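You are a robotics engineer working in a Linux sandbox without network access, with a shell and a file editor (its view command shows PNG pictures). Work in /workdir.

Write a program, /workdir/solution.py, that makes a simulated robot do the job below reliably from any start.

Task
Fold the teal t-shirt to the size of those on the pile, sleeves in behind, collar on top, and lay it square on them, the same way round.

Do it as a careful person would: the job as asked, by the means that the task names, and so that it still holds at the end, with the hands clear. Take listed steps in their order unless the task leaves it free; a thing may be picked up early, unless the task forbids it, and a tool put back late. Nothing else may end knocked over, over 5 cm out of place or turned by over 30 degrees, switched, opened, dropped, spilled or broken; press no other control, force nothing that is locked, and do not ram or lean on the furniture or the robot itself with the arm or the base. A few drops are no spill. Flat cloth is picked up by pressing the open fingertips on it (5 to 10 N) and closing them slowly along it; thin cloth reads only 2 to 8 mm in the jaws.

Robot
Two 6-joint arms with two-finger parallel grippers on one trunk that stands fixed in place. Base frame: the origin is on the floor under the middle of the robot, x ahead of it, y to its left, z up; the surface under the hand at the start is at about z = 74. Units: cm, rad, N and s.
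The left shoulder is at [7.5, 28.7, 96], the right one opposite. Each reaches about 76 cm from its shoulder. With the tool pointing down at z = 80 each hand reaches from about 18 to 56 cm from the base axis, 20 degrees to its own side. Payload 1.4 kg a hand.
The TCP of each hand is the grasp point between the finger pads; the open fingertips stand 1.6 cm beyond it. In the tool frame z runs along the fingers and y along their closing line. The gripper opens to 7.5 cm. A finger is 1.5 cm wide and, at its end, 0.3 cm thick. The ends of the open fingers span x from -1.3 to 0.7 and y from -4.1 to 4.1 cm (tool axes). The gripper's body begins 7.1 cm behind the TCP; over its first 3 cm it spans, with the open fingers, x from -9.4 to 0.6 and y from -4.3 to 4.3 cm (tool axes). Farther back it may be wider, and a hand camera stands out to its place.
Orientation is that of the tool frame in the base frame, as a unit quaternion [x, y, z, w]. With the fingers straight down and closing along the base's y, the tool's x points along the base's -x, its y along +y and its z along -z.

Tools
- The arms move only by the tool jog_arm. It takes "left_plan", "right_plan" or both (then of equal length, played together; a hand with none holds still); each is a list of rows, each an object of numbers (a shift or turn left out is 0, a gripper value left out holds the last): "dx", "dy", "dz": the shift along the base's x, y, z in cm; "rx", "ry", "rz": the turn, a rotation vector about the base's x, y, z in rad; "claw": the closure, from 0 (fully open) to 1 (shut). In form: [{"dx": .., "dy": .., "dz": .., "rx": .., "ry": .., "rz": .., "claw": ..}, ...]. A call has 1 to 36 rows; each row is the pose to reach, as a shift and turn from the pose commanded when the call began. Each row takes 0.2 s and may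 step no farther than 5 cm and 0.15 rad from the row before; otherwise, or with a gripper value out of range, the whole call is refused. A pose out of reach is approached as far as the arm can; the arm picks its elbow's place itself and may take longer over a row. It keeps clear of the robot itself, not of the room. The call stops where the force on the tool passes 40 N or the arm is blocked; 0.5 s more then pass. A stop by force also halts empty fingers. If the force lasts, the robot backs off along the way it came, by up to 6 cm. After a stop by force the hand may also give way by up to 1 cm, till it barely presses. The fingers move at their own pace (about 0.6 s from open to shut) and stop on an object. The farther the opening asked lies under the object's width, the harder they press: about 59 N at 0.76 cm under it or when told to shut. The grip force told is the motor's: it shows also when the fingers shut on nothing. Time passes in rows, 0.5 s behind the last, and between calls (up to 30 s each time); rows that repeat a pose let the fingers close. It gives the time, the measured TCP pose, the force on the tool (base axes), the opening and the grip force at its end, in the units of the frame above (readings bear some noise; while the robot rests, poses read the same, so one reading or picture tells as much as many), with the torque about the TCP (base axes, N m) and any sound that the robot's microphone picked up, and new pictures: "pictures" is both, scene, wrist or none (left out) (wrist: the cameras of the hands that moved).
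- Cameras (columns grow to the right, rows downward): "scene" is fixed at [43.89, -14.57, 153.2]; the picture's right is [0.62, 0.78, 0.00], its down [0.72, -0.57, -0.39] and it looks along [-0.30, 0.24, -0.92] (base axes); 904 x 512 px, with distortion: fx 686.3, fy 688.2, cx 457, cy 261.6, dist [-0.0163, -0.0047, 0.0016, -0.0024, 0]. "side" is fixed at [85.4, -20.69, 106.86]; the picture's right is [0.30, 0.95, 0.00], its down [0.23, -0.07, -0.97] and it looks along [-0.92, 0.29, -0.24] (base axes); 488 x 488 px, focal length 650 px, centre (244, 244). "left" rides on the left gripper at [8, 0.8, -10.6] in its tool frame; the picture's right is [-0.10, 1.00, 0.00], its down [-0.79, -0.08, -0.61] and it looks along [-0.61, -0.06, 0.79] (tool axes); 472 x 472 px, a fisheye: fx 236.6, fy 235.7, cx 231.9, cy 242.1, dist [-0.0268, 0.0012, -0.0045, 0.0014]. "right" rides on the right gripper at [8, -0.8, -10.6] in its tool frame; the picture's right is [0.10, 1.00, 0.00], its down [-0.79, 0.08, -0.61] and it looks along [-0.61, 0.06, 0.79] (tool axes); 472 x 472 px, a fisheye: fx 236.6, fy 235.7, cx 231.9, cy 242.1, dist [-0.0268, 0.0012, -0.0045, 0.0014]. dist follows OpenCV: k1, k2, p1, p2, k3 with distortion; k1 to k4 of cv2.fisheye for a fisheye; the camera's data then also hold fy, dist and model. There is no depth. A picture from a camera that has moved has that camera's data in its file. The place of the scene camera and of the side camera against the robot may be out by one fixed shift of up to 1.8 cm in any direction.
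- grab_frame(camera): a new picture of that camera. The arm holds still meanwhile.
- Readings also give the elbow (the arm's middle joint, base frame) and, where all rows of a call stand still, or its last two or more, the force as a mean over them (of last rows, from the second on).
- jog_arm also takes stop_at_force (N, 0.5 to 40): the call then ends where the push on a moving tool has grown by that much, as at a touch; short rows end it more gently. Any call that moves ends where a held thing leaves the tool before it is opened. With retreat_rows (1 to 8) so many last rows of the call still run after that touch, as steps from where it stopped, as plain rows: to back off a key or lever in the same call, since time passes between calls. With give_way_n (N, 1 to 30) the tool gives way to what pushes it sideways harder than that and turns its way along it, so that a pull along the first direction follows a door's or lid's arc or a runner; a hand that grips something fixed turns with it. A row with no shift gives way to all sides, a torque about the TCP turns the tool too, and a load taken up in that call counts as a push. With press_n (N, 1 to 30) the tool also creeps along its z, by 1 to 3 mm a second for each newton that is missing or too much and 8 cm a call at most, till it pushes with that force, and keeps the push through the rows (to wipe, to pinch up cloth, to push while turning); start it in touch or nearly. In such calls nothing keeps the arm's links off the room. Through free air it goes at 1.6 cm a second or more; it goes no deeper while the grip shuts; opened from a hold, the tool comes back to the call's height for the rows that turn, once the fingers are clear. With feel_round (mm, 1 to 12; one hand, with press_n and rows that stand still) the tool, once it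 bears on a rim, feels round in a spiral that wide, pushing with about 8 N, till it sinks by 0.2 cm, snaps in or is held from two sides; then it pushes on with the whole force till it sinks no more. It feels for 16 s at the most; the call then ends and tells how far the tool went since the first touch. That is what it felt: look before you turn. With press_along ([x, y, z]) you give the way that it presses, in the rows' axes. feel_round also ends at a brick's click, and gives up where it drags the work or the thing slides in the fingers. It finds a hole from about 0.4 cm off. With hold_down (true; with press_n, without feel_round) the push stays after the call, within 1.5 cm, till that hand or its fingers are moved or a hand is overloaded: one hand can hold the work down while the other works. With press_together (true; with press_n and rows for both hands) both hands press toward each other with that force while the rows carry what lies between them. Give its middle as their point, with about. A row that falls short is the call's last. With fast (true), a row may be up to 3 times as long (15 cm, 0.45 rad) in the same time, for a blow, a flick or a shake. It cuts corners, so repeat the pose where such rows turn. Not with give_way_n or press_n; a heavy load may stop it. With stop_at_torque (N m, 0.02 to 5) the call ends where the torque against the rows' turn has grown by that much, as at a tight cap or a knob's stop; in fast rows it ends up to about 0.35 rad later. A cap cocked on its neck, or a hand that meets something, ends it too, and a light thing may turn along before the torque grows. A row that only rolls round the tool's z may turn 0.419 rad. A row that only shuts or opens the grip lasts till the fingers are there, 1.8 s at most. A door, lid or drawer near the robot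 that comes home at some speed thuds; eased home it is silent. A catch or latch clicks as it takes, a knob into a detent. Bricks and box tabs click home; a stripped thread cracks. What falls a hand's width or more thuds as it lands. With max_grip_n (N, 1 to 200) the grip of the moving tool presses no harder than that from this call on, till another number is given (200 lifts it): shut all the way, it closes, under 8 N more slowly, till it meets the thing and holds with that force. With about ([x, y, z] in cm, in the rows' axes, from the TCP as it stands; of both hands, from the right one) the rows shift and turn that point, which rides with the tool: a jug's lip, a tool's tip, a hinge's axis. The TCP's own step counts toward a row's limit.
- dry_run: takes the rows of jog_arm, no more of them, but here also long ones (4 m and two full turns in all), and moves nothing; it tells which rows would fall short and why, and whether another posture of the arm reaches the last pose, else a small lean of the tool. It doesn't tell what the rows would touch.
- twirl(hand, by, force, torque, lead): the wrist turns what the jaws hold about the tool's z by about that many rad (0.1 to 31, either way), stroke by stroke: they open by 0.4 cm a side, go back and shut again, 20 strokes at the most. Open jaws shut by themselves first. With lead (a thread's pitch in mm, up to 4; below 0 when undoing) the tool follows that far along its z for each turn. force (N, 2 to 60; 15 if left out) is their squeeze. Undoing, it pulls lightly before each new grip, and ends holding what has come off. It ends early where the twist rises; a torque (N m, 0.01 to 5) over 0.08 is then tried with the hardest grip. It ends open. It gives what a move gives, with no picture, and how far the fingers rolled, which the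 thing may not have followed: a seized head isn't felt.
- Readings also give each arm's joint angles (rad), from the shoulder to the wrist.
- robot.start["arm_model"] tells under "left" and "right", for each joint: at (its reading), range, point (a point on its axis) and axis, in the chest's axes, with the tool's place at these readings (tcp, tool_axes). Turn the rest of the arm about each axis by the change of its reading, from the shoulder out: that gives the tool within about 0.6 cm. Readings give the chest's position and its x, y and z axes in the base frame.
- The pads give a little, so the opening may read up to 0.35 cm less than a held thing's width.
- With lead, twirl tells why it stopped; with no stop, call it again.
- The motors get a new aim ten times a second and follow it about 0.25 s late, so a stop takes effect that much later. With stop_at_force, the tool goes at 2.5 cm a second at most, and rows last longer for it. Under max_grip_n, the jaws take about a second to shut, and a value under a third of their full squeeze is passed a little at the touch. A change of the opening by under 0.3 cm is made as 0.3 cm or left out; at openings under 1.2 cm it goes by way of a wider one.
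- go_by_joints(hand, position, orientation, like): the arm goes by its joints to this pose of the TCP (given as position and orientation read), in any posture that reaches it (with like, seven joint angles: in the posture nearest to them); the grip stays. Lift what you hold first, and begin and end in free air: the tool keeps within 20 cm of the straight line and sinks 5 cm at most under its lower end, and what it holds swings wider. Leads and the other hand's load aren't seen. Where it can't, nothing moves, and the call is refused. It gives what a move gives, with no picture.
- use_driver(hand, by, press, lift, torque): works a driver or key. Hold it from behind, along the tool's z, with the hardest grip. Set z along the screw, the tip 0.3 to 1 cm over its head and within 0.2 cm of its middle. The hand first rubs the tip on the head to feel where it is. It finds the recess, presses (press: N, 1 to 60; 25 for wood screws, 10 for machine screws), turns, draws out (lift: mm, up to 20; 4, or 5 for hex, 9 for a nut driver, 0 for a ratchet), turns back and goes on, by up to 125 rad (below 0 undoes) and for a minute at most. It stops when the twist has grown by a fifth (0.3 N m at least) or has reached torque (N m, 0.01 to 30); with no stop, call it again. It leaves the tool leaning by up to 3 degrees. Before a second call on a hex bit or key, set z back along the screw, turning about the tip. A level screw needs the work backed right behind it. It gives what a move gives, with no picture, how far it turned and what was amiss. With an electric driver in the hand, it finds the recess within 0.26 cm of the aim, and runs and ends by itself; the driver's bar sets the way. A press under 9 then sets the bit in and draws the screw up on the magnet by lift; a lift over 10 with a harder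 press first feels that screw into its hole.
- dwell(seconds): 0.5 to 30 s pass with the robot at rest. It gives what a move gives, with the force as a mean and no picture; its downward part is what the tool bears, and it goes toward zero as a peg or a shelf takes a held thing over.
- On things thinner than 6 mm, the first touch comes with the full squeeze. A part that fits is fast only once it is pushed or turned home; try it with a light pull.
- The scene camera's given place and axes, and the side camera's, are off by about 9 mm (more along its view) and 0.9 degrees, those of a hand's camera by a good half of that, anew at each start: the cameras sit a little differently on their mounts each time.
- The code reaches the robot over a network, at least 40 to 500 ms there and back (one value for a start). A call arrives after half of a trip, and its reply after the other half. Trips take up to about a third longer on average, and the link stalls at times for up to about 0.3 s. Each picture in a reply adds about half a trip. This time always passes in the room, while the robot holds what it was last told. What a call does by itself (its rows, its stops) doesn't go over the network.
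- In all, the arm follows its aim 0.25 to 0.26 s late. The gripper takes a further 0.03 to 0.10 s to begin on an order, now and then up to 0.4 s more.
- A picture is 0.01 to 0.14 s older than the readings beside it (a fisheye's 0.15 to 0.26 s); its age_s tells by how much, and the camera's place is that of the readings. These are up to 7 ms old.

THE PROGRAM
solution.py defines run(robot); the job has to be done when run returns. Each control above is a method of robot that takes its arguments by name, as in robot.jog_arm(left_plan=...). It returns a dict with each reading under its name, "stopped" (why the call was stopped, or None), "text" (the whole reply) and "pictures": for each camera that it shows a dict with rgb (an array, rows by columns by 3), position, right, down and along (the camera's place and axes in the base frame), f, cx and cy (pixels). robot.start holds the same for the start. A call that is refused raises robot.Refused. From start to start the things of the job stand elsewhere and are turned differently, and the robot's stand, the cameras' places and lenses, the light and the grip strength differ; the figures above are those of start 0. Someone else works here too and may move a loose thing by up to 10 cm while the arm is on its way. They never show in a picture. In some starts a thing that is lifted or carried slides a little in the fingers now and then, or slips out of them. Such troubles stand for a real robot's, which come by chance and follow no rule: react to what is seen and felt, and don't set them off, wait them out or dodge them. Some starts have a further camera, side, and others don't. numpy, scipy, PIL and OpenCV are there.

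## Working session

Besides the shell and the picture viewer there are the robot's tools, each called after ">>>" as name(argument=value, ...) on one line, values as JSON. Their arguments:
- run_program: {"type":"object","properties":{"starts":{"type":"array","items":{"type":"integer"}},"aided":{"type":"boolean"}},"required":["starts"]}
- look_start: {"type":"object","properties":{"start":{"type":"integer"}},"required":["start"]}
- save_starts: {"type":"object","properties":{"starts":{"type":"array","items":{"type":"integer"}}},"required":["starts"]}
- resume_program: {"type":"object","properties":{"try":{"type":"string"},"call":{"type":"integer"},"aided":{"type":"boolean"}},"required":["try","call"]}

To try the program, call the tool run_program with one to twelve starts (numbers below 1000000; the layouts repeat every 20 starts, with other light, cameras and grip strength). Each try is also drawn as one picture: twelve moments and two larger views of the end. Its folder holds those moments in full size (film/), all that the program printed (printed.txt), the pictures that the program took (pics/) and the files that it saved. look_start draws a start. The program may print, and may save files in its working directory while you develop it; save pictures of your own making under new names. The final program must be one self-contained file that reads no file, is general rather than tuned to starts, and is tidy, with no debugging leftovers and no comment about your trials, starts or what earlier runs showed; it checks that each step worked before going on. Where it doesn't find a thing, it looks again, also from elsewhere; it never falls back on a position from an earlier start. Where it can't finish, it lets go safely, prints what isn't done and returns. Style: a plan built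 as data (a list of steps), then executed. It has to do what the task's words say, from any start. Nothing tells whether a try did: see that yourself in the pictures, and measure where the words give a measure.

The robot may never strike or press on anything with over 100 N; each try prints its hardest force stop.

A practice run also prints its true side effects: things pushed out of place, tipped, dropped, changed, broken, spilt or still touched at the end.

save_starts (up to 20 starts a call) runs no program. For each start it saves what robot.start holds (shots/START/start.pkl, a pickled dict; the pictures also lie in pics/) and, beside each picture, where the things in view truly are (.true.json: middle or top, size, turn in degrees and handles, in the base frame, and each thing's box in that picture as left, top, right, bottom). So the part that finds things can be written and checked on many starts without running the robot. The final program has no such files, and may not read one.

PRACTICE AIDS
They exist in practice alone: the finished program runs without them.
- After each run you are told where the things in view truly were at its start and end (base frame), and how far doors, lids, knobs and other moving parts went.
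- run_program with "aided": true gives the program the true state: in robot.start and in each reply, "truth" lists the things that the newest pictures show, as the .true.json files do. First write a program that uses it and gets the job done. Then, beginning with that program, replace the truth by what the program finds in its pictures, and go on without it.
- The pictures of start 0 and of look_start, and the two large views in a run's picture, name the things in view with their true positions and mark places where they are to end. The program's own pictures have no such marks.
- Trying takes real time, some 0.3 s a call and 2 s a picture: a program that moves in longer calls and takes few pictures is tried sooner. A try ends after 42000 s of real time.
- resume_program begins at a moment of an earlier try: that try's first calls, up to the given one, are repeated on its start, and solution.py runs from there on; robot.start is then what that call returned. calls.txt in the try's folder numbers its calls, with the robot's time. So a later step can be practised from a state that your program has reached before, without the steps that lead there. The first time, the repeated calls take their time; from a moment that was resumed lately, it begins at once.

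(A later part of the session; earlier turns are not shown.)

```bash
cd /workdir && sed -n 250,375p src/e_job.py
```

```text
            if steer and number == len(legs):
                shift = steer()
                paths = {name: [goal.moved(shift) for goal in path] for name, path in paths.items()}
            try:
                self.hands.move({name: path[done:done + count] for name, path in paths.items()}, step)
            except Trouble:
                self.hands.move({name: path[done + count - 1:] if number == len(legs) else
                                 path[done - 1:0:-1] + [path[0].moved(2 * UP, opening=0.0)]
                                 for name, path in paths.items()})
                raise
            done += count
        self.let_go({name: path[done:] for name, path in paths.items()})

    def clear_hands(self):
        """Open the hands where they are, and lift them."""
        goals = {name: self.hands[name].goal for name in HANDS}
        goals = {name: goal._replace(opening=max(goal.opening, 3.5), force=0 * UP) for name, goal in goals.items()}
        with suppress(Trouble):
            self.hands.move({name: [goal, goal, goal.moved(UP * max(TABLE + 15 - goal.tip[2], 0))]
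                             for name, goal in goals.items()})

    def push(self, end, lean, room):
        """The path on which the flat of the right hand's fingers pushes the pile's side, till its frame is there."""
        arm, start, turn = self.hands["right"], self.pile, end.angle - self.pile.angle
        along, across = Frame(start.origin, start.angle + turn / 2).local(end.origin)
        side, half = -np.sign(across), self.size[1] / 2
        s = np.clip(side * (half * along / across + 90 * np.radians(turn) / abs(across)), -6.2, 6.2)

        def goal(part, gap, z):
            frame = glide(start, end, part)
            tip, out = at(frame.point(s, side * (half + 0.6 + gap)), TABLE + z), frame.angle - 90 * side
            for forward in np.radians(np.arange(0, 41, 2)):
                tool = turn_matrix(forward * at(frame.axes()[1], 0)) @ pointing(out, lean, out + 180)
                opening = 0.8 / max(np.sin(forward), 0.8 / OPEN)    # both fingers have to stay low
                with suppress(OutOfReach):
                    return arm.reachable(Goal(tip + UP * np.sin(forward) * opening / 2, tool, opening))
            raise OutOfReach("the right hand cannot reach the pile's side")

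        stages = [(0, 3 * room - 6, 10), (0, room, 1.9), (0, room / 2, 1.4)]
        stages += [(part, 0, PUSH_HEIGHT) for part in np.linspace(0, 1, 2 + int(abs(across) / 3))]
        stages += [(1, room - 0.5, 1.8), (1, room, 11)]
        return {"right": [goal(*stage) for stage in stages]}

    def slide_pile(self, misfit):
        """Push the pile sideways along arcs, as long as that makes the misfit of its frame much less."""
        self.look_at_pile()
        for _ in range(4):
            origin, angle = self.pile
            ends = [(abs(far) + 0.2 * abs(turn) + 0.3 * abs(drift),
                     Frame(origin + far * toward(angle + turn / 2 + 90 + drift), angle + turn))
                    for far in range(-28, 29) for drift in range(-10, 11, 5) for turn in range(-60, 61, 4)
                    if abs(far) > 1 and abs(9.5 * np.tan(np.radians(drift)) + 90 * np.radians(turn) / abs(far)) < 9]
            ends = [end for _, end in sorted(ends, key=lambda end: end[0] + 8 * misfit(end[1]))]
            due = misfit(self.pile) - 1.5
            note("handy", now=self.pile, bad=misfit(self.pile), end=ends[0], then=misfit(ends[0]))
            if misfit(ends[0]) > due:
                return
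            choices = [(end, *way) for end in ends[::8] if misfit(end) <= due for way in PUSH_WAYS]
            (end, *_), paths = self.first_possible(self.push, choices, pinching=False)
            self.home = self.home or self.pile
            note("push", start=self.pile, end=end, openings=[goal.opening for goal in paths["right"]])
            self.hands.move({"right": paths["right"][:2]}, step=4)
            self.hands.move({"right": paths["right"][2:]}, step=1.5)
            self.pile = end
            self.look_at_pile()

    # -------------------------------------------------------------- the steps and their checks

    def find_things(self):
        self.look_at_pile()
        self.look_at_shirt(TABLE + 1, SHIRT_VIEWS)
        self.room = free_depth(*self.seen, self.shirt)
        self.hands.view("left")

    def check_found(self):
        require(self.pile and self.shirt, "the shirt or the pile is not in sight")

    def lay_out(self):
        """Lift the shirt by its near shoulder and hem corner; lay it flat, with the near side folded in."""
        start, end = max(self.shirt.hull_sides(), key=lambda side: np.linalg.norm(side[1] - side[0]))
        on_fold = np.abs(Frame(start, bearing(end - start)).local(self.shirt.points)[:, 1]) < 0.8
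        fold = fit_line(self.shirt.points[on_fold], 90)
        local = fold.local(self.shirt.points)
        first, last = local[:, 0].min(), local[:, 0].max()
        hem = corner(local[local[:, 0] > last - 8], 1, 1)
        require(last - first > 36 and hem[1] < 21, "the shirt's near hem corner does not show")
        left, right = self.hands["left"], self.hands["right"]

        def plan(yaw, lean, inside):
            spots = [at(fold.point(*spot), TABLE + 0.2) for spot in (hem - [2.3, 0.6], (first + 1.3, inside))]
            return {"left": [left.upright(spots[0], fold.angle - 185, 4.5)],
                    "right": [right.upright(spots[1], fold.angle + yaw, 5.0, lean)]}

        self.hands.move({"right": [right.goal._replace(opening=5.0)]}, wait=2)      # a dry run goes by the opening
        _, paths = self.first_possible(plan, LIFTING_WAYS)
        near = np.clip(min(28, self.room[1] - 35), max(26.7, self.room[0] + 3.7), 32)
        pile_side = max(self.pile.point(s * self.size[0] / 2, -self.size[1] / 2)[1] for s in (-1, 1))
        shoulder = np.clip(pile_side + 5.5, -14, -10.5)
        note("place", near=near, shoulder=shoulder, room=self.room)
        for name, y, way in (("left", shoulder + 38.3, toward(0)), ("right", shoulder, 0.7 * toward(180))):
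            grip = paths[name][0]
            paths[name] = brushed([grip, grip.moved(7 * UP, opening=0.0)] + [
                Goal(np.array([near + x, y, TABLE + z]), pointing(90 * SIDES[name], lean, 0), 0.0)
                for x, z, lean in LAYING[name]], way)
        self.handle(paths, TABLE + 1, [(4, 4.5), (5, 3.5)])

    def check_laid_out(self):
        self.look_at_shirt(TABLE + 0.5, SHIRT_VIEWS)
        s, t = self.shirt_frame()[1].T
        note("laid", length=s.max(), width=t[s > 26].max(initial=0), sleeve=t[s < 24].max(), area=self.shirt.area)
        require(38 < s.max() < 48 and 22 < t[s > 26].max() < 32 and self.shirt.area > 950, "the shirt is not flat")

    def fold_far_side(self):
        """Fold in the far hem corner and the far sleeve, or the one of them that is still out."""
        frame, local = self.shirt_frame()
        hem = corner(local[local[:, 0] > local[:, 0].max() - 12], 1, 1) - [2.0, 0.6]
        cuff = corner(local[local[:, 0] < 24], -0.2, 1) + [1.0, -1.0]
        cuff[1] -= np.clip(frame.point(*cuff)[0] + 2.4 - self.room[1], 0, 6)    # not over what else lies there
        collar = corner(local[(local[:, 1] > 11) & (local[:, 1] < 19)], -1, 0)[1]
        note("flat", frame=frame, hem=hem, cuff=cuff, collar=collar)
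        paths = {}
        for name, (s, t), fold, yaw, last in (("left", hem, HEM_FOLD, -180, -180),
                                              ("right", cuff, SLEEVE_FOLD + 0.6 * (collar - 14.3), -18, 0)):
            span = max(t - 1.5 - fold, 3.5)
            if t > self.size[1] + 1.5:
                grip = self.hands[name].upright(at(frame.point(s, t), TABLE + 0.2), frame.angle + yaw, 4.5)
```

```bash
cd /workdir && cat dev/fin.py; cat runs/050.txt; cat dev/variants.py; cat dev/build.sh; cat dev/co.py
```

```text
exec(open('dev/load.py').read())
# fin.py RUN < rows "start  shirt_x shirt_y  neck_x neck_y  pile_x pile_y yaw": the last picture of unaided tries, measured
A=np.array([[0.10,1,0],[-0.79,0.08,-0.61],[-0.61,0.06,0.79]]); A=Rotation.from_matrix(A).as_matrix()
ims=[]; S=((1,-1),(1,1),(-1,1),(-1,-1))
print('start   length width fill rough turn | middle s,t | neck s,t | edges back,front,left,right')
for row in sys.stdin.read().strip().splitlines():
    n,mx,my,nx,ny,px,py,yaw=map(float,row.split()); d=f'runs/{sys.argv[1]}_start{int(n)}'
    f=sorted(glob.glob(d+'/pics/*_right.png'))[-1]; p=json.load(open(f[:-4]+'.json')); p['rgb']=cv2.imread(f)[...,::-1].copy()
    axes=np.array([p[k] for k in('right','down','along')]); tool=axes.T@A; tcp=np.array(p['position'])-tool@[8,-0.8,-10.6]
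    v=View(p,tcp,tool,7.5); m=v.mount(); m=np.array([8,-0.8,-10.6]) if m is None else m
    v.put_right(np.zeros(3),v.tilt(v.tilt(np.zeros(3),3.5)[0],0.5)[0],m); F=Frame(np.array([px,py]),yaw+90)
    o=find_shirt(*v.from_above(79.5),99)
    v.place=v.place+at(np.array([mx,my])+0.25*toward(F.angle)-o.centre,0)       # the true middle fixes the camera's place
    col,seen=v.from_above(79.5); o=find_shirt(col,seen,99); box,l,w=o.box(F.angle); loc=box.local(MAP_XY)
    inner=(cv2.erode(np.uint8(teal(col,seen)&o.mask),np.ones((9,9)))>0)&(loc[...,0]<l/2-6.5)&(loc[...,0]>-l/2+2.5)
    g=np.log(col[...,1].astype(np.float32)+col[...,2]+5); W=inner.astype(np.float32); bl=lambda s: cv2.GaussianBlur(g*W,(0,0),s)/(cv2.GaussianBlur(W,(0,0),s)+1e-6)
    lo,hi=np.percentile(F.local(o.points),[2,98],axis=0)
    print(int(n),' %5.1f %5.1f %5.2f %4.1f %4.0f |'%(l,w,o.area/l/w,100*(bl(1.6)-bl(9))[inner].std(),box.angle-F.angle),F.local(np.array([mx,my])),F.local(np.array([nx,ny]))-[11.45,0],np.array([-lo[0]-11.45,hi[0]-11.45,-lo[1]-9.45,hi[1]-9.45]))
    c=np.round(F.origin); B=[c[0]-17,c[0]+17,c[1]-17,c[1]+17,9]; im=ortho(v,79.5,B)
    line(im,B,[F.point(a*11.45,b*9.45) for a,b in S]); dot(im,B,(nx,ny),(0,0,255),2); cv2.putText(im,str(int(n)),(30,18),0,0.6,(255,0,0),2); ims.append(im)
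sheet(ims,4,'view/g.jpg')
101000 45.4 -37.6 56.9 -39.5 45.1 -37.8 -104
101025 34.8 -28.0 47.1 -29.4 36.0 -27.9 -92
101047 31.0 -41.1 41.3 -39.1 32.9 -40.5 -73
101069 46.8 -34.4 58.8 -31.8 47.5 -34.2 -78
101092 37.8 -38.7 49.0 -42.9 38.8 -39.0 -105
101115 39.1 -34.7 50.8 -35.3 40.1 -34.8 -91
101137 39.2 -46.3 50.8 -44.0 40.0 -46.6 -83
101143 46.0 -35.6 54.6 -44.1 47.3 -35.3 -131
101171 49.6 -49.3 61.4 -49.8 50.5 -48.4 -90
101196 37.2 -40.6 49.3 -39.9 38.0 -39.3 -79
101218 40.0 -33.6 51.3 -33.5 41.9 -33.0 -86
101239 39.7 -38.5 50.7 -44.0 40.8 -38.7 -115
V = dict(film=())
def variant(number):
    k = number // 20 % 12
    return dict(SHOULDERS_SHORT=((33, 37), ((1.4, 2.6)[k % 2] if k < 10 else 1.6, 0)))
cd /workdir; cat src/[a-e]_*.py dev/variants.py dev/harness.py > solution.py; python -c "import solution"
exec(open('dev/load.py').read())
# co.py RUNS: how far the chest reaches beyond the print's foot on the pile, against the true loss at the neck
S=((1,-1),(1,1),(-1,1),(-1,-1)); rows=[]
for run in sys.argv[1:]:
  for d in sorted(glob.glob(f'runs/{run}_*')):
    L=load(d); ix=[i for i,e in enumerate(L) if e.get('tag')=='placed']
    if not ix: continue
    ip=ix[-1]; tr=lambda i,n='teal': next(thing(x['reply'].get('truth'),n) for x in L[:i][::-1] if 'reply' in x and thing(x['reply'].get('truth'),n))
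    V=[e for e in L[:ip] if e['kind']=='view']; e=V[-1]
    t2=tr(ip); y=tr(ip,'yellow t'); P=Frame(np.array(y['centre'][:2]),y['yaw']+90); c2=P.local(np.array(t2['corners'])[:,:2]); c2=np.array([corner(c2,a,b) for a,b in S])
    n2=P.local(np.array(t2['neck'][:2])); sh=P.local(np.array(t2['own_corners'])[2:,:2])
    o=find_shirt(*mkview(e).from_above(79.5),99)
    if o is None or len(o.print)<40: print(d,'no print'); continue
    box=o.box(P.angle)[0]; fr=Frame(box.point(box.local(o.print)[:,0].min(),0),box.angle); s,t=fr.local(o.points).T
    pl=np.linspace(-7,7,8); ends=np.array([s[np.abs(t-p)<0.8].max(initial=0) for p in pl])
    rows.append((n2[0]-c2[2:,0].mean(),run,d[-4:],ends,o.hidden,t2['lies_open']))
for r in sorted(rows,key=lambda r:r[0]): print('%5.1f'%r[0],r[1],r[2],r[3],'med %.1f mid %.1f hid %.2f open %.2f'%(np.median(r[3]),r[3][2:6].mean(),r[4],r[5]))
```

```bash
cd /workdir && ls runs | sed 's/_.*//' | uniq -c | tail -14; time python dev/co.py 053 054 055 056 057 2>&1 | tail -70
```

```text
     12 044
     12 045
     12 046
     12 047
     12 048
     12 049
      1 050.txt
     12 050
      1 052
      1 053
      1 054
      1 055
      1 056
     12 057
 19.4 055 8307 [12.3 13.1 13.4 12.3 11.6 11.  13.  13. ] med 12.6 mid 12.1 hid 0.00 open 0.28
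 19.5 053 8307 [12.1 12.5 12.4 11.2 10.5 10.9 12.3 12.2] med 12.1 mid 11.2 hid 0.00 open 0.27
 19.9 057 9187 [12.9 13.7 14.1 13.5 12.8 12.9 14.2 14.2] med 13.6 mid 13.3 hid 0.00 open 0.28
 20.0 057 9267 [15.  15.  14.8 14.  13.8 14.2 15.  14.5] med 14.6 mid 14.2 hid 0.00 open 0.27
 20.3 054 8307 [12.  11.8 11.4 11.4 11.8 12.2 13.3 13.5] med 11.9 mid 11.7 hid 0.00 open 0.27
 20.3 056 8307 [12.5 13.3 13.8 12.9 12.1 11.7 13.8 13.8] med 13.1 mid 12.6 hid 0.00 open 0.28
 20.3 057 9247 [14.2 14.7 15.4 14.5 13.9 14.1 15.  14.7] med 14.6 mid 14.5 hid 0.00 open 0.29
 20.7 057 9227 [14.6 14.3 15.  14.6 13.8 13.8 14.5 14.8] med 14.5 mid 14.3 hid 0.00 open 0.29
 21.0 057 9307 [13.3 14.  14.7 13.9 13.6 13.7 14.4 14.6] med 13.9 mid 14.0 hid 0.00 open 0.29
 21.0 057 9358 [14.  14.8 14.4 13.8 13.6 14.  14.5 13.4] med 14.0 mid 13.9 hid 0.00 open 0.29
 21.0 057 9287 [12.7 13.5 13.9 13.2 12.9 12.7 13.7 13.6] med 13.3 mid 13.2 hid 0.00 open 0.29
 21.1 057 9207 [12.7 14.  14.7 13.8 13.1 12.9 13.4 14.3] med 13.6 mid 13.6 hid 0.00 open 0.29
 21.1 057 9127 [13.3 14.3 14.7 14.1 13.6 13.5 14.2 14.4] med 14.1 mid 14.0 hid 0.00 open 0.29
 21.2 057 9325 [14.  14.5 15.  14.2 14.  14.  14.5 14.5] med 14.4 mid 14.3 hid 0.00 open 0.31
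 21.3 057 9147 [13.5 14.6 14.8 14.5 13.9 14.  14.4 14.3] med 14.3 mid 14.3 hid 0.00 open 0.30
 21.9 057 9167 [13.1 13.5 14.4 14.1 13.  12.7 12.9 12.8] med 13.1 mid 13.6 hid 0.00 open 0.31
real	0m2.757s
user	0m2.020s
sys	0m0.375s
```

```bash
cd /workdir && cat src/c_arm.py
```

```text
# ------------------------------------------------------------------ arms

class Goal(NamedTuple):
    """Where the point between the fingertips is to be, and what the hand does there."""
    tip: np.ndarray
    tool: np.ndarray
    opening: float
    force: np.ndarray = np.zeros(3)     # N, that the hand puts on what it touches

    def moved(self, shift, **changes):
        return self._replace(tip=self.tip + shift, **changes)


def pointing(yaw, lean=0.0, heading=None):
    """The tool's axes. At yaw 0 the fingers close along y; they lean out toward the heading."""
    hinge = at(toward((yaw if heading is None else heading) - 90), 0)
    return turn_matrix(np.radians(lean) * hinge) @ turn_matrix([0, 0, np.radians(yaw)]) @ np.diag([-1.0, 1, -1])


def between(first, second, part):
    turn = turn_matrix(part * turn_vector(second.tool @ first.tool.T))
    return Goal(first.tip + part * (second.tip - first.tip), turn @ first.tool,
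                second.opening, first.force + part * (second.force - first.force))


def short_of(pose, before, gap):
    """The TCP and the tool's axes so many cm short of a pose, on the way from the one before."""
    part = min(gap / (np.linalg.norm(before[0] - pose[0]) + 1e-6), 1)
    return pose[0] + part * (before[0] - pose[0]), turn_matrix(part * turn_vector(before[1] @ pose[1].T)) @ pose[1]


class Arm:
    """One arm: its kinematics, its joints' friction and what its camera tells of its readings' errors."""

    JOINTS = [0, 1, 3, 4, 5, 6]
    LAG_UP = np.array([0.005, 0.021, 0.014, 0.027, 0.019, 0.02])     # rad that a joint trails its aim
    LAG_DOWN = np.array([0.005, 0.030, 0.021, 0.027, 0.019, 0.02])
    STIFFNESS = np.array([8000, 8000, 8000, 1000, 1000, 1000])       # N cm / rad
    BENT = 1.05                                                      # rad; a straighter elbow is not accurate
    OFF_JOINTS = [0, 3, 4, 5]                                        # whose readings may be off
    ERROR_SPREAD = np.radians([0.4, 3.0, 1.5, 2.5, 0.5, 0.5])        # of these, and of the camera's tilt
    DROOP = 0.04                                                     # rad that the wrist gives under a level tool

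    def __init__(self, name, start):
        self.name = name
        model = {key: np.array(value, float) for key, value in start["arm_model"][name].items()}
        chest, axes = np.array(start["chest position"], float), np.array(start["chest axes"], float)
        self.zero, self.limits = model["at"][self.JOINTS], model["range"][self.JOINTS] + [0.012, -0.012]
        self.limits[2, 0] = 0.36                                     # never a straight elbow
        self.points = chest + model["point"][self.JOINTS] @ axes
        self.axes = np.array([unit(axis) for axis in model["axis"][self.JOINTS] @ axes])
        self.home = chest + model["tcp"] @ axes, Rotation.from_matrix((model["tool_axes"] @ axes).T).as_matrix()
        self.mounts, self.tilts, self.errors, self.zeroed = [], [], np.zeros(6), np.zeros((3, 6))
        self.ahead = self.solve(Goal(at(self.points[0] + [30, 0, 0], TABLE + 10), pointing(0), 0), self.zero)[0]
        self.zeroed = self.forward(self.ahead)[2]
        self.read(start)
        self.rest()

    def read(self, reply):
        self.tcp = np.array(reply[self.name + "_position"], float)
        self.tool = Rotation.from_quat(reply[self.name + "_orientation"]).as_matrix()
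        self.opening = float(reply[self.name + "_grip_width"])
        self.force = np.array(reply[self.name + "_wrist_force"], float)
        self.joints = np.array(reply[self.name + "_joint angles"], float)[self.JOINTS]

    def rest(self):
        """Take it that the arm aims at where it stands."""
        self.aim, self.lag = (self.tcp, self.tool), np.zeros(6)
        self.goal = Goal(*self.truly(self.joints)[:2], 0.0 if self.opening < 1 else self.opening)

    def miss(self):
        """How far the fingertips are from their goal."""
        return self.truly(self.joints)[0] - self.goal.tip

    def take_stock(self):
        """In free air: if the hand stands off its goal, the robot's aim is another than was taken."""
        if np.linalg.norm(self.miss()) > 1.2:
            self.aim = self.forward(self.joints + self.lag)[:2]

    def forward(self, joints):
        """The TCP, the tool's axes, and how both go with each joint."""
        turn, shift, points, axes = np.eye(3), np.zeros(3), [], []
        for point, axis, angle in zip(self.points, self.axes, joints - self.zero):
            points.append(turn @ point + shift)
            axes.append(turn @ axis)
            turn = turn @ turn_matrix(axis * angle)
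            shift = points[-1] - turn @ point
        tcp = turn @ self.home[0] + shift
        return tcp, turn @ self.home[1], np.cross(axes, tcp - points).T, np.array(axes).T

    def truly(self, joints):
        """As forward, but for the fingertips and with the errors of the readings put right.

        The wrist's errors turn the tool; they also shift it, except where the arm points straight ahead.
        """
        tcp, tool, moves, turns = self.forward(joints)
        lean = tool[:2, 2] @ unit((tcp - self.points[0])[:2])
        tcp = tcp + (moves - self.zeroed)[:, 3:] @ self.errors[1:4] + moves[:, 3] * self.DROOP * lean
        tool = turn_matrix(turns[:, self.OFF_JOINTS] @ self.errors[:4]) @ tool
        return tcp + TIP * tool[:, 2], tool, moves, turns

    def solve(self, goal, joints):
        """The joint readings at which the hand is truly at the goal, and by how many cm and degrees it misses."""
        low, high = self.limits[:, 0] + self.LAG_DOWN, self.limits[:, 1] - self.LAG_UP
        for _ in range(40):
            tip, tool, moves, turns = self.truly(joints)
            miss = np.r_[goal.tip - tip, 5 * turn_vector(goal.tool @ tool.T)]
            rates = np.vstack([moves, 5 * turns])
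            step = np.linalg.solve(rates.T @ rates + 0.3 * np.eye(6), rates.T @ miss)
            rates[:, ((joints <= low) & (step < 0)) | ((joints >= high) & (step > 0))] = 0
            step = np.linalg.solve(rates.T @ rates + 0.3 * np.eye(6), rates.T @ miss)
            joints = np.clip(joints + step * min(1, 0.3 / (np.abs(step).max() + 1e-9)), low, high)
            if np.abs(step).max() < 3e-4:
                break
        return joints, np.linalg.norm(miss[:3]), np.degrees(np.linalg.norm(miss[3:]) / 5)

    def reachable(self, goal):
        joints, miss, twist = self.solve(goal, self.ahead)
        if miss > 0.2 or twist > 1.5 or joints[2] < 0.7 * self.BENT:
            raise OutOfReach(f"the {self.name} hand cannot reach {np.round(goal.tip)}")
        return goal

    def upright(self, tip, yaw, opening, lean=0):
        """A goal with level fingertips, turned and leaning no more than it takes to reach the place."""
        out = bearing(tip - self.points[0])
        way = np.sign((out - yaw + 180) % 360 - 180)
        for more, turn in sorted(((more, turn) for more in range(0, 41 - lean, 4) for turn in range(0, 41, 10)),
                                 key=lambda pair: pair[0] + 0.8 * pair[1]):
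            goal = Goal(tip, pointing(yaw + way * turn, lean + more), opening)
            joints, miss, twist = self.solve(goal, self.ahead)
            if miss < 0.2 and twist < 1.5 and joints[2] > self.BENT:
                return goal
        raise OutOfReach(f"the {self.name} hand cannot reach {np.round(tip)}")

    def leaning(self, tip, yaw, least=0, most=45, heading=None):
        """A goal for shut fingers, leaning (out from the shoulder) no more than it takes to reach the place."""
        out, joints = bearing(tip - self.points[0]) if heading is None else heading, self.ahead
        for lean in range(int(least), most + 1, 5):
            goal = Goal(tip, pointing(yaw, lean, out), 0.0)
            joints, miss, twist = self.solve(goal, joints)
            if miss < 0.2 and twist < 1.5 and joints[2] > self.BENT - lean / 130:
                return goal
        raise OutOfReach(f"the {self.name} hand cannot reach {np.round(tip)}")

    def aims(self, goals):
        """The poses to command, so that the soft, sticking joints bring the hand through these goals.

        Also gives by how much the joints trail their aim at the end.
        """
        joints, moved, lag, result = self.joints, self.joints, self.lag, []
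        for goal in goals:
            joints = self.solve(goal, joints)[0]
            going = np.abs(joints - moved) > 0.003
            lag = np.where(going, np.where(joints > moved, self.LAG_UP, -self.LAG_DOWN), lag)
            moved = np.where(going, joints, moved)
            press = goal.force @ self.forward(joints)[2] / self.STIFFNESS
            result.append((*self.forward(np.clip(joints + lag + press, *self.limits.T))[:2], goal.opening))
        return result, lag

    def plan(self, aims):
        """Aims as the rows of a call."""
        return [dict(zip(("dx", "dy", "dz", "rx", "ry", "rz", "claw"), map(float, (
            *(tcp - self.aim[0]), *turn_vector(tool @ self.aim[1].T), np.clip(1 - opening / OPEN, 0, 1)))))
            for tcp, tool, opening in aims]

    def view(self, picture, strict=False):
        """The picture with its true pose; it also improves what is known of the arm's errors.

        If strict, gives None where the room's edges do not agree with the pose.
        """
        view = View(picture, self.tcp, self.tool, self.opening)
        mount = view.mount() if self.opening > 3 else None
        if mount is not None:
            self.mounts.append(mount)
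        _, tool, _, turns = self.forward(self.joints)
        rates = np.c_[turns[:, self.OFF_JOINTS], tool[:, :2]]
        tilt, doubt = view.tilt(np.zeros(3), 3.5)
        if strict and len(self.tilts) > 1 and (np.abs(tilt - rates @ self.errors) > np.radians(1.6) + 2 * doubt).any():
            return None
        self.tilts.append((rates, tilt, doubt))
        design, seen, doubt = (np.concatenate(part) for part in zip(*self.tilts))
        doubt = np.radians(0.3) + 2 * doubt
        for tolerance in (99, 3, 1.5, 1.5):
            weight = doubt ** -2 / (1 + ((design @ self.errors - seen) / (tolerance * doubt)) ** 2)
            self.errors = np.linalg.solve((design.T * weight) @ design + np.diag(self.ERROR_SPREAD ** -2),
                                          (design.T * weight) @ seen)
        mount = np.median(self.mounts, 0) if self.mounts else (view.place - view.tcp) @ view.tool
        tip, true_tool = self.truly(self.joints)[:2]
        shift = tip - TIP * true_tool[:, 2] - self.forward(self.joints)[0]
        view.put_right(shift, view.tilt(rates @ self.errors, 0.3)[0], mount)
        return view


class Hands:
    """Moves both arms along paths of goals."""

    def __init__(self, robot):
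        self.robot = robot
        self.arms = {name: Arm(name, robot.start) for name in HANDS}

    def __getitem__(self, name):
        return self.arms[name]

    def in_steps(self, paths, last, step, turn):
        """The paths from these goals on, the hands in step, by about so many cm and rad at a time."""
        fine, last = {name: [] for name in paths}, dict(last)
        for goals in zip(*paths.values()):
            count = max(max(np.linalg.norm(goal.tip - last[name].tip) / step,
                            np.linalg.norm(turn_vector(goal.tool @ last[name].tool.T)) / turn, 1)
                        for name, goal in zip(paths, goals))
            count = int(np.ceil(count - 0.05))
            for name, goal in zip(paths, goals):
                fine[name] += [between(last[name], goal, (i + 1) / count) for i in range(count)]
                last[name] = goal
        return fine

    def move(self, paths, step=3.5, wait=0):
        """Go through the goals of each path, by about `step` cm a row."""
        fine = self.in_steps(paths, {name: self[name].goal for name in paths}, step, 0.115)
        aims, lags = zip(*(self[name].aims(goals + goals[-1:] * wait) for name, goals in fine.items()))
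        rows, short = [dict(zip(paths, row)) for row in zip(*aims)], 0
        while rows:
            rows = self.in_rows(rows)
            done, gap = self.jog(rows[:36])
            rows, short = rows[done:], short + (gap > 0)
            if gap > 3 or short > 5:
                raise OutOfReach("a move fell short")
        for (name, goals), lag in zip(paths.items(), lags):
            self[name].goal, self[name].lag = goals[-1], lag

    def in_rows(self, aims):
        """The rows of (TCP, tool, opening) for each hand, with no step longer than the robot takes."""
        last, rows = {name: self[name].aim for name in aims[0]}, []
        for row in aims:
            steps = {name: (tcp - last[name][0], turn_vector(tool @ last[name][1].T), opening)
                     for name, (tcp, tool, opening) in row.items()}
            count = 1 + int(max(max(np.linalg.norm(shift) / 4.95, np.linalg.norm(turn) / 0.147)
                                for shift, turn, _ in steps.values()))
            for part in np.arange(1, count + 1) / count:
                rows.append({name: (last[name][0] + part * shift, turn_matrix(part * turn) @ last[name][1], opening)
                             for name, (shift, turn, opening) in steps.items()})
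            last = row
        return rows

    def jog(self, rows):
        """One call. Gives how many rows it took, and by how many cm the last of them fell short."""
        plans = {name + "_plan": self[name].plan([row[name] for row in rows]) for name in rows[0]}
        try:
            reply = self.robot.jog_arm(**plans)
        except self.robot.Refused as refusal:
            raise Trouble(f"a move was refused: {refusal}") from refusal
        short = re.findall(r"(left|right) hand out of reach.*?\(row (\d+):.*?short by ([\d.]+) cm", reply["text"])
        short and note("short", text=[line for line in reply["text"].splitlines() if "approached" in line])
        done = max((int(row) for _, row, _ in short), default=len(rows))
        gaps = {name: float(gap) + 0.01 for name, _, gap in short}
        for name, arm in self.arms.items():
            arm.read(reply)
            if name in rows[0] and reply["stopped"]:
                arm.rest()
            elif name in rows[0]:
                arm.aim = short_of(rows[done - 1][name], rows[done - 2][name] if done > 1 else arm.aim,
                                   gaps.get(name, 0))
        if reply["stopped"]:
            raise Trouble(f"a move was stopped: {reply['stopped']}")
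        return done, max(gaps.values(), default=0)

    def can_do(self, paths):
        """Whether the arms can go through these goals without meeting each other or the body."""
        fine = self.in_steps(paths, {name: goals[0] for name, goals in paths.items()}, 6.5, 0.4)
        aims = {name: self[name].aims(goals)[0] for name, goals in fine.items()}
        for first in range(0, min(map(len, aims.values())), 36):
            plans = {name + "_plan": self[name].plan(aims[name][first:first + 36]) for name in paths}
            try:
                text = self.robot.dry_run(**plans)["text"]
            except self.robot.Refused:
                return False
            note("dry", text=text[:400])
            if "fall short" in text:
                return False
        return True

    def view(self, name):
        """A picture of that hand's camera, taken when the wrist has come to rest."""
        for strict in (True, True, False):
            view = self[name].view(self.robot.grab_frame(camera=name)["pictures"][name], strict)
            if view:
                return view
            note("retake")
            reply = self.robot.dwell(seconds=0.5)
            for arm in self.arms.values():
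                arm.read(reply)
```

```bash
cd /workdir && python dev/co.py 044 045 046 047 048 049 051 2>&1 | awk '{print}' | sort -k1,1n | cut -c1-110 | head -90
```

```text
runs/046_start8184 no print
runs/046_start8206 no print
runs/046_start8250 no print
runs/046_start8275 no print
runs/046_start8307 no print
runs/046_start8325 no print
runs/046_start8356 no print
runs/046_start8374 no print
runs/046_start8392 no print
 13.8 045 7945 [11.3 11.3 11.3 11.   9.8  9.1  9.7  9.9] med 10.5 mid 10.3 hid 0.00 open 0.25
 14.4 048 8705 [11.3 11.6 12.2 11.2 10.6 11.6 12.  12.5] med 11.6 mid 11.4 hid 0.00 open 0.23
 15.6 045 8159 [11.3 11.4 11.2 11.2  9.8  9.9 10.6 10.9] med 11.0 mid 10.5 hid 0.00 open 0.27
 15.6 048 8647 [11.3 11.1 11.8 12.6 11.4 10.1 10.4 10.3] med 11.2 mid 11.5 hid 0.00 open 0.24
 16.9 045 8102 [12.7 12.7 12.8 12.5 11.9 12.6 12.9 13.1] med 12.7 mid 12.5 hid 0.00 open 0.28
 16.9 048 8667 [11.4 11.  10.7 10.   9.5  9.3  9.6 11.3] med 10.3 mid 9.9 hid 0.00 open 0.23
 17.0 048 8745 [11.  12.  12.5 12.2 11.5 11.8 12.2 12.2] med 12.1 mid 12.0 hid 0.00 open 0.25
 17.1 045 7927 [11.3 11.3 10.9 10.5  9.6 10.1 10.5 10.9] med 10.7 mid 10.3 hid 0.00 open 0.25
 17.5 045 8081 [11.4 11.5 11.6 11.2 10.8 11.4 12.9 12.7] med 11.5 mid 11.3 hid 0.00 open 0.27
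 17.5 048 8816 [11.3 11.4 11.7 11.1 11.2 11.4 11.8 11.4] med 11.4 mid 11.4 hid 0.00 open 0.25
 17.7 045 7992 [11.4 11.7 12.1 11.9 10.6 11.9 13.3 13.8] med 11.9 mid 11.6 hid 0.00 open 0.27
 17.7 045 8048 [13.1 13.1 13.2 12.6 12.2 12.6 11.9 12.6] med 12.6 mid 12.6 hid 0.00 open 0.27
 17.8 045 8078 [12.7 13.1 12.9 11.8 11.8 12.7 12.1 11.9] med 12.4 mid 12.3 hid 0.00 open 0.29
 18.2 048 8871 [11.7 12.4 11.9 11.9 11.6 11.1 10.8 10.3] med 11.7 mid 11.6 hid 0.00 open 0.25
 18.3 047 8487 [11.4 11.8 12.2 11.6 10.7 10.7 11.4 11.4] med 11.4 mid 11.3 hid 0.00 open 0.27
 18.4 048 8836 [11.8 11.5 11.5 10.6 10.9 11.4 11.9 11.8] med 11.5 mid 11.1 hid 0.00 open 0.25
 18.7 048 8843 [12.8 13.4 13.9 13.1 12.5 12.3 12.6 12.6] med 12.7 mid 13.0 hid 0.00 open 0.28
 19.0 048 8791 [13.5 14.3 13.7 13.3 13.1 13.3 13.7 12.9] med 13.4 mid 13.3 hid 0.00 open 0.28
 19.1 048 8687 [10.8 11.8 12.  11.5 11.2 11.2 11.  11. ] med 11.2 mid 11.5 hid 0.00 open 0.26
 19.4 044 7787 [12.6 13.1 13.6 13.7 12.5 12.1 12.8 13.3] med 13.0 mid 13.0 hid 0.00 open 0.28
 19.4 047 8443 [13.4 14.6 14.7 12.  10.7 10.6  7.6 11.3] med 11.6 mid 12.0 hid 0.15 open 0.31
 19.5 048 8725 [12.4 13.3 13.5 12.7 12.1 12.7 13.3 13. ] med 12.8 mid 12.7 hid 0.00 open 0.27
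 19.7 048 8763 [12.1 12.6 13.  12.2 11.9 12.5 13.2 12.6] med 12.5 mid 12.4 hid 0.00 open 0.29
 19.8 044 7752 [14.1 14.5 14.7 13.9 13.3 13.6 14.6 14.1] med 14.1 mid 13.9 hid 0.00 open 0.29
 19.9 045 8031 [13.2 13.9 13.9 11.6 11.8 12.9 14.4 13.6] med 13.4 mid 12.5 hid 0.00 open 0.30
 20.0 044 7844 [13.3 13.7 13.7 13.5 13.3 13.5 13.9 13.7] med 13.6 mid 13.5 hid 0.00 open 0.30
 20.0 046 8160 [10.5 11.  10.5 10.  10.  10.4 10.2 10.1] med 10.3 mid 10.2 hid 0.00 open 0.30
 20.2 049 8987 [12.5 13.1 13.3 12.5 12.4 12.5 13.6 12.8] med 12.6 mid 12.6 hid 0.00 open 0.29
 20.3 044 7865 [13.8 14.1 14.9 14.4 13.8 13.4 13.7 14. ] med 13.9 mid 14.1 hid 0.00 open 0.29
 20.3 044 7899 [13.9 14.3 14.1 13.7 13.4 13.9 13.8 13.1] med 13.9 mid 13.8 hid 0.00 open 0.29
 20.6 049 9114 [14.4 15.1 14.8 14.2 14.1 14.5 14.5 13.9] med 14.4 mid 14.4 hid 0.00 open 0.30
 20.7 044 7914 [13.4 14.2 14.4 13.4 12.9 13.3 13.7 13.1] med 13.4 mid 13.5 hid 0.00 open 0.30
 20.7 047 8616 [13.4 14.2 14.5 13.9 13.6 13.7 13.6 13.3] med 13.6 mid 13.9 hid 0.00 open 0.30
 20.7 047 8632 [13.8 14.2 14.3 13.9 13.8 13.9 14.3 14.2] med 14.0 mid 14.0 hid 0.00 open 0.30
 20.7 049 9072 [13.7 14.1 13.9 13.6 13.7 14.  14.  14.1] med 13.9 mid 13.8 hid 0.00 open 0.30
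 20.8 044 7732 [12.6 13.2 12.8 12.4 12.3 12.5 12.5 11.9] med 12.5 mid 12.5 hid 0.00 open 0.30
 20.8 047 8558 [14.  15.2 14.7 14.2 14.2 14.6 15.  14.2] med 14.4 mid 14.4 hid 0.00 open 0.29
 20.9 049 8922 [14.1 14.4 14.7 14.1 13.4 13.5 14.  14.1] med 14.1 mid 13.9 hid 0.00 open 0.30
 20.9 049 8966 [13.7 14.7 14.7 14.4 14.  14.4 15.  14.7] med 14.5 mid 14.4 hid 0.00 open 0.30
 21.0 044 7692 [12.9 13.6 13.2 13.  13.1 13.3 13.3 12.9] med 13.1 mid 13.2 hid 0.00 open 0.28
 21.0 044 7766 [13.2 13.9 13.6 13.3 13.  13.1 13.1 12.6] med 13.2 mid 13.3 hid 0.00 open 0.30
 21.0 047 8511 [13.6 14.7 14.8 14.3 14.1 14.5 14.9 14.6] med 14.6 mid 14.4 hid 0.00 open 0.30
 21.0 047 8579 [13.4 14.4 14.7 13.9 13.5 13.6 14.1 13.5] med 13.7 mid 13.9 hid 0.00 open 0.30
 21.1 046 8229 [14.1 15.  14.2 13.8 13.7 14.2 14.8 13.7] med 14.1 mid 14.0 hid 0.00 open 0.32
 21.1 047 8401 [13.4 14.2 14.6 13.9 13.4 13.6 14.2 13.8] med 13.8 mid 13.9 hid 0.00 open 0.29
 21.1 047 8422 [14.4 14.9 14.1 13.9 14.2 14.8 14.8 14.2] med 14.3 mid 14.3 hid 0.00 open 0.29
 21.2 046 8297 [12.2 13.1 13.  12.5 12.5 12.5 12.8 12.1] med 12.5 mid 12.6 hid 0.00 open 0.31
 21.2 049 9008 [13.6 14.4 14.3 13.4 13.4 13.6 13.9 13.2] med 13.6 mid 13.7 hid 0.00 open 0.30
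 21.3 047 8585 [12.9 13.6 14.2 13.6 13.4 13.8 14.2 14.3] med 13.7 mid 13.8 hid 0.00 open 0.30
 21.3 049 8880 [12.6 14.1 13.7 13.7 13.6 13.4 13.5 12.9] med 13.6 mid 13.6 hid 0.00 open 0.29
 21.3 049 9029 [14.5 15.1 14.4 14.  14.  14.5 14.8 13.9] med 14.4 mid 14.2 hid 0.00 open 0.31
 21.4 044 7816 [11.5 12.  11.8 12.  12.2 12.  12.  11.8] med 12.0 mid 12.0 hid 0.00 open 0.30
 21.4 045 8003 [14.  14.8 14.3 13.6 13.4 14.  14.4 13.3] med 14.0 mid 13.8 hid 0.00 open 0.32
 21.4 045 8133 [13.1 13.8 13.9 13.3 13.  13.2 13.4 12.7] med 13.3 mid 13.4 hid 0.00 open 0.30
 21.4 047 8533 [14.  14.  15.  15.  13.9 13.4 13.4 14.7] med 14.0 mid 14.3 hid 0.00 open 0.29
 21.5 049 8944 [13.3 14.4 14.3 13.8 13.7 13.9 14.3 13.8] med 13.9 mid 13.9 hid 0.00 open 0.30
 21.6 044 7716 [12.3 13.1 13.4 13.2 12.7 12.3 12.9 12.9] med 12.9 mid 12.9 hid 0.00 open 0.29
 21.6 049 8901 [13.3 14.3 14.2 13.7 13.7 14.  14.5 14.5] med 14.1 mid 13.9 hid 0.00 open 0.30
 21.7 045 7976 [13.  13.5 13.7 13.2 13.  13.3 13.4 13. ] med 13.2 mid 13.3 hid 0.00 open 0.30
 21.7 049 9050 [13.8 14.1 14.8 14.3 13.7 13.5 13.6 13.8] med 13.8 mid 14.1 hid 0.00 open 0.29
 21.8 044 7820 [13.3 14.3 14.5 13.8 13.6 13.7 13.3 13.2] med 13.6 mid 13.9 hid 0.00 open 0.32
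 21.8 049 9093 [14.1 14.7 15.4 14.7 14.4 14.6 15.2 15.6] med 14.7 mid 14.8 hid 0.00 open 0.31
 22.0 047 8468 [13.2 13.2 14.3 13.9 13.5 14.  13.6 13.3] med 13.6 mid 13.9 hid 0.00 open 0.29
```

```bash
cd /workdir && cat dev/hw.py; python dev/hw.py 057 049 048 2>&1 | tail -45
```

```text
exec(open('dev/load.py').read())
# hw.py RUNS: the pinch's width in the carry against the hem's fate
R=[]; S=((1,-1),(1,1),(-1,1),(-1,-1))
for run in sys.argv[1:]:
  for d in sorted(glob.glob(f'runs/{run}_*')):
    if not os.path.exists(d+'/log.pkl'): continue
    L=load(d); ix=lambda tag:[i for i,e in enumerate(L) if e.get('tag')==tag]
    H=[i for i in ix('held') if 'carry' in L[i]['where']]
    if not H or not ix('placed'): continue
    tr=lambda i,n='teal': next(thing(x['reply'].get('truth'),n) for x in L[:i][::-1] if 'reply' in x and thing(x['reply'].get('truth'),n))
    ic=[i for i in ix('carry') if i<H[-1]][-1]; C=L[ic]; B=Frame(np.array(C['box'][0]),C['box'][1]); h1=B.local(np.array(tr(ic)['own_corners'])[:2,:2])
    ip=ix('placed')[0]; y=tr(ip,'yellow t'); P=Frame(np.array(y['centre'][:2]),y['yaw']+90); h2=P.local(np.array(tr(ip)['own_corners'])[:2,:2]); w=L[H[-1]]['widths']
    J=[e for e in L[H[-1]:ip] if e['kind']=='jog_arm' and 'left_plan' in e['args']]
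    R.append([int(run),int(d.split('start')[-1]),w['left'],w['right'],J[0]['reply']['left_grip_width'],J[1]['reply']['left_grip_width'],J[1]['reply']['right_grip_width'],h2[0,0]-h1[0,0],h2[1,0]-h1[1,0],h1[0,0]-C['spots']['left'][0],h1[0,1]-C['spots']['left'][1],C['openings']['left'],C['openings']['right']])
R=np.array(R); print(len(R),'run n wL wR wL1 wL2 wR2 dHemL dHemR marginL_s marginL_t openL openR'); f=lambda r:print('%3d %5d'%tuple(r[:2]),' '.join('%5.2f'%v for v in r[2:]))
for r in R[np.argsort(R[:,2])][:16]: f(r)
print('by right'); [f(r) for r in R[np.argsort(R[:,3])][:6]]
print('by drop'); [f(r) for r in R[np.argsort(R[:,7:9].min(1))][:8]]
print(np.round(np.percentile(R[:,2:],[5,50,95],axis=0),2).tolist())
36 run n wL wR wL1 wL2 wR2 dHemL dHemR marginL_s marginL_t openL openR
 57  9167  0.36  0.78  0.36  0.36  0.73 -18.45 -0.65  3.10  2.73  6.20  7.50
 57  9287  0.49  0.99  0.49  0.49  0.90 -2.43 -1.67  2.18  2.12  7.26  7.50
 57  9127  0.55  0.78  0.55  0.55  0.74 -1.92 -1.24  1.57  2.42  6.51  5.14
 57  9358  0.56  0.92  0.56  0.52  0.84 -2.54 -2.90  2.40  2.99  6.69  6.56
 48  8725  0.60  1.20  0.53  0.50  1.05 -0.82 -0.92  2.30  2.38  6.95  7.50
 49  9093  0.61  0.90  0.58  0.54  0.83 -1.22 -0.90  1.81  1.76  6.67  7.50
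 57  9247  0.63  0.96  0.63  0.49  0.89 -1.17 -0.94  2.72  3.18  6.91  7.19
 57  9207  0.64  1.08  0.48  0.48  1.00 -1.22 -1.04  1.94  1.95  7.50  6.95
 48  8763  0.65  1.08  0.65  0.60  1.03 -1.43 -1.24  1.36  2.20  7.44  7.50
 49  8922  0.66  0.99  0.64  0.51  0.95 -2.15 -1.59  2.11  2.43  6.61  7.50
 49  9050  0.67  0.99  0.67  0.64  0.96 -0.89 -1.05  1.29  1.77  7.26  7.50
 49  9008  0.71  0.94  0.71  0.70  0.92 -0.91 -0.58  1.16  2.82  7.50  7.44
 57  9267  0.72  0.82  0.70  0.68  0.78 -0.59 -1.52  2.90  2.68  7.50  5.20
 57  9227  0.73  1.08  0.73  0.66  0.98 -1.36 -0.95  3.38  0.72  6.20  6.90
 49  8901  0.74  0.99  0.71  0.69  0.94 -1.21 -0.54  1.41  2.20  7.32  7.50
 57  9147  0.76  0.82  0.74  0.68  0.74 -0.07 -0.54  2.36  1.52  6.91  5.28
by right
 49  8966  0.89  0.70  0.89  0.85  0.67 -1.11 -1.61  2.52  1.64  7.50  4.88
 57  9127  0.55  0.78  0.55  0.55  0.74 -1.92 -1.24  1.57  2.42  6.51  5.14
 49  8944  0.81  0.78  0.81  0.74  0.74 -2.32 -1.15  2.39  1.63  7.34  5.74
 57  9167  0.36  0.78  0.36  0.36  0.73 -18.45 -0.65  3.10  2.73  6.20  7.50
 48  8705  0.84  0.80  0.84  0.80  0.76 -1.74 -1.52  1.13  2.15  7.50  7.50
 57  9187  0.79  0.81  0.79  0.73  0.73 -1.06 -1.22  2.79  1.85  6.87  6.08
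by drop
 57  9167  0.36  0.78  0.36  0.36  0.73 -18.45 -0.65  3.10  2.73  6.20  7.50
 57  9358  0.56  0.92  0.56  0.52  0.84 -2.54 -2.90  2.40  2.99  6.69  6.56
 57  9287  0.49  0.99  0.49  0.49  0.90 -2.43 -1.67  2.18  2.12  7.26  7.50
 49  8944  0.81  0.78  0.81  0.74  0.74 -2.32 -1.15  2.39  1.63  7.34  5.74
 49  8922  0.66  0.99  0.64  0.51  0.95 -2.15 -1.59  2.11  2.43  6.61  7.50
 57  9127  0.55  0.78  0.55  0.55  0.74 -1.92 -1.24  1.57  2.42  6.51  5.14
 48  8705  0.84  0.80  0.84  0.80  0.76 -1.74 -1.52  1.13  2.15  7.50  7.50
 49  8966  0.89  0.70  0.89  0.85  0.67 -1.11 -1.61  2.52  1.64  7.50  4.88
[[0.54, 0.78, 0.49, 0.49, 0.73, -2.46, -1.62, 1.09, 1.44, 6.43, 5.19], [0.78, 0.93, 0.76, 0.73, 0.88, -1.08, -0.94, 2.29, 2.18, 7.41, 7.24], [0.9, 1.1, 0.89, 0.85, 1.04, -0.07, -0.1, 2.98, 3.45, 7.5, 7.5]]
```

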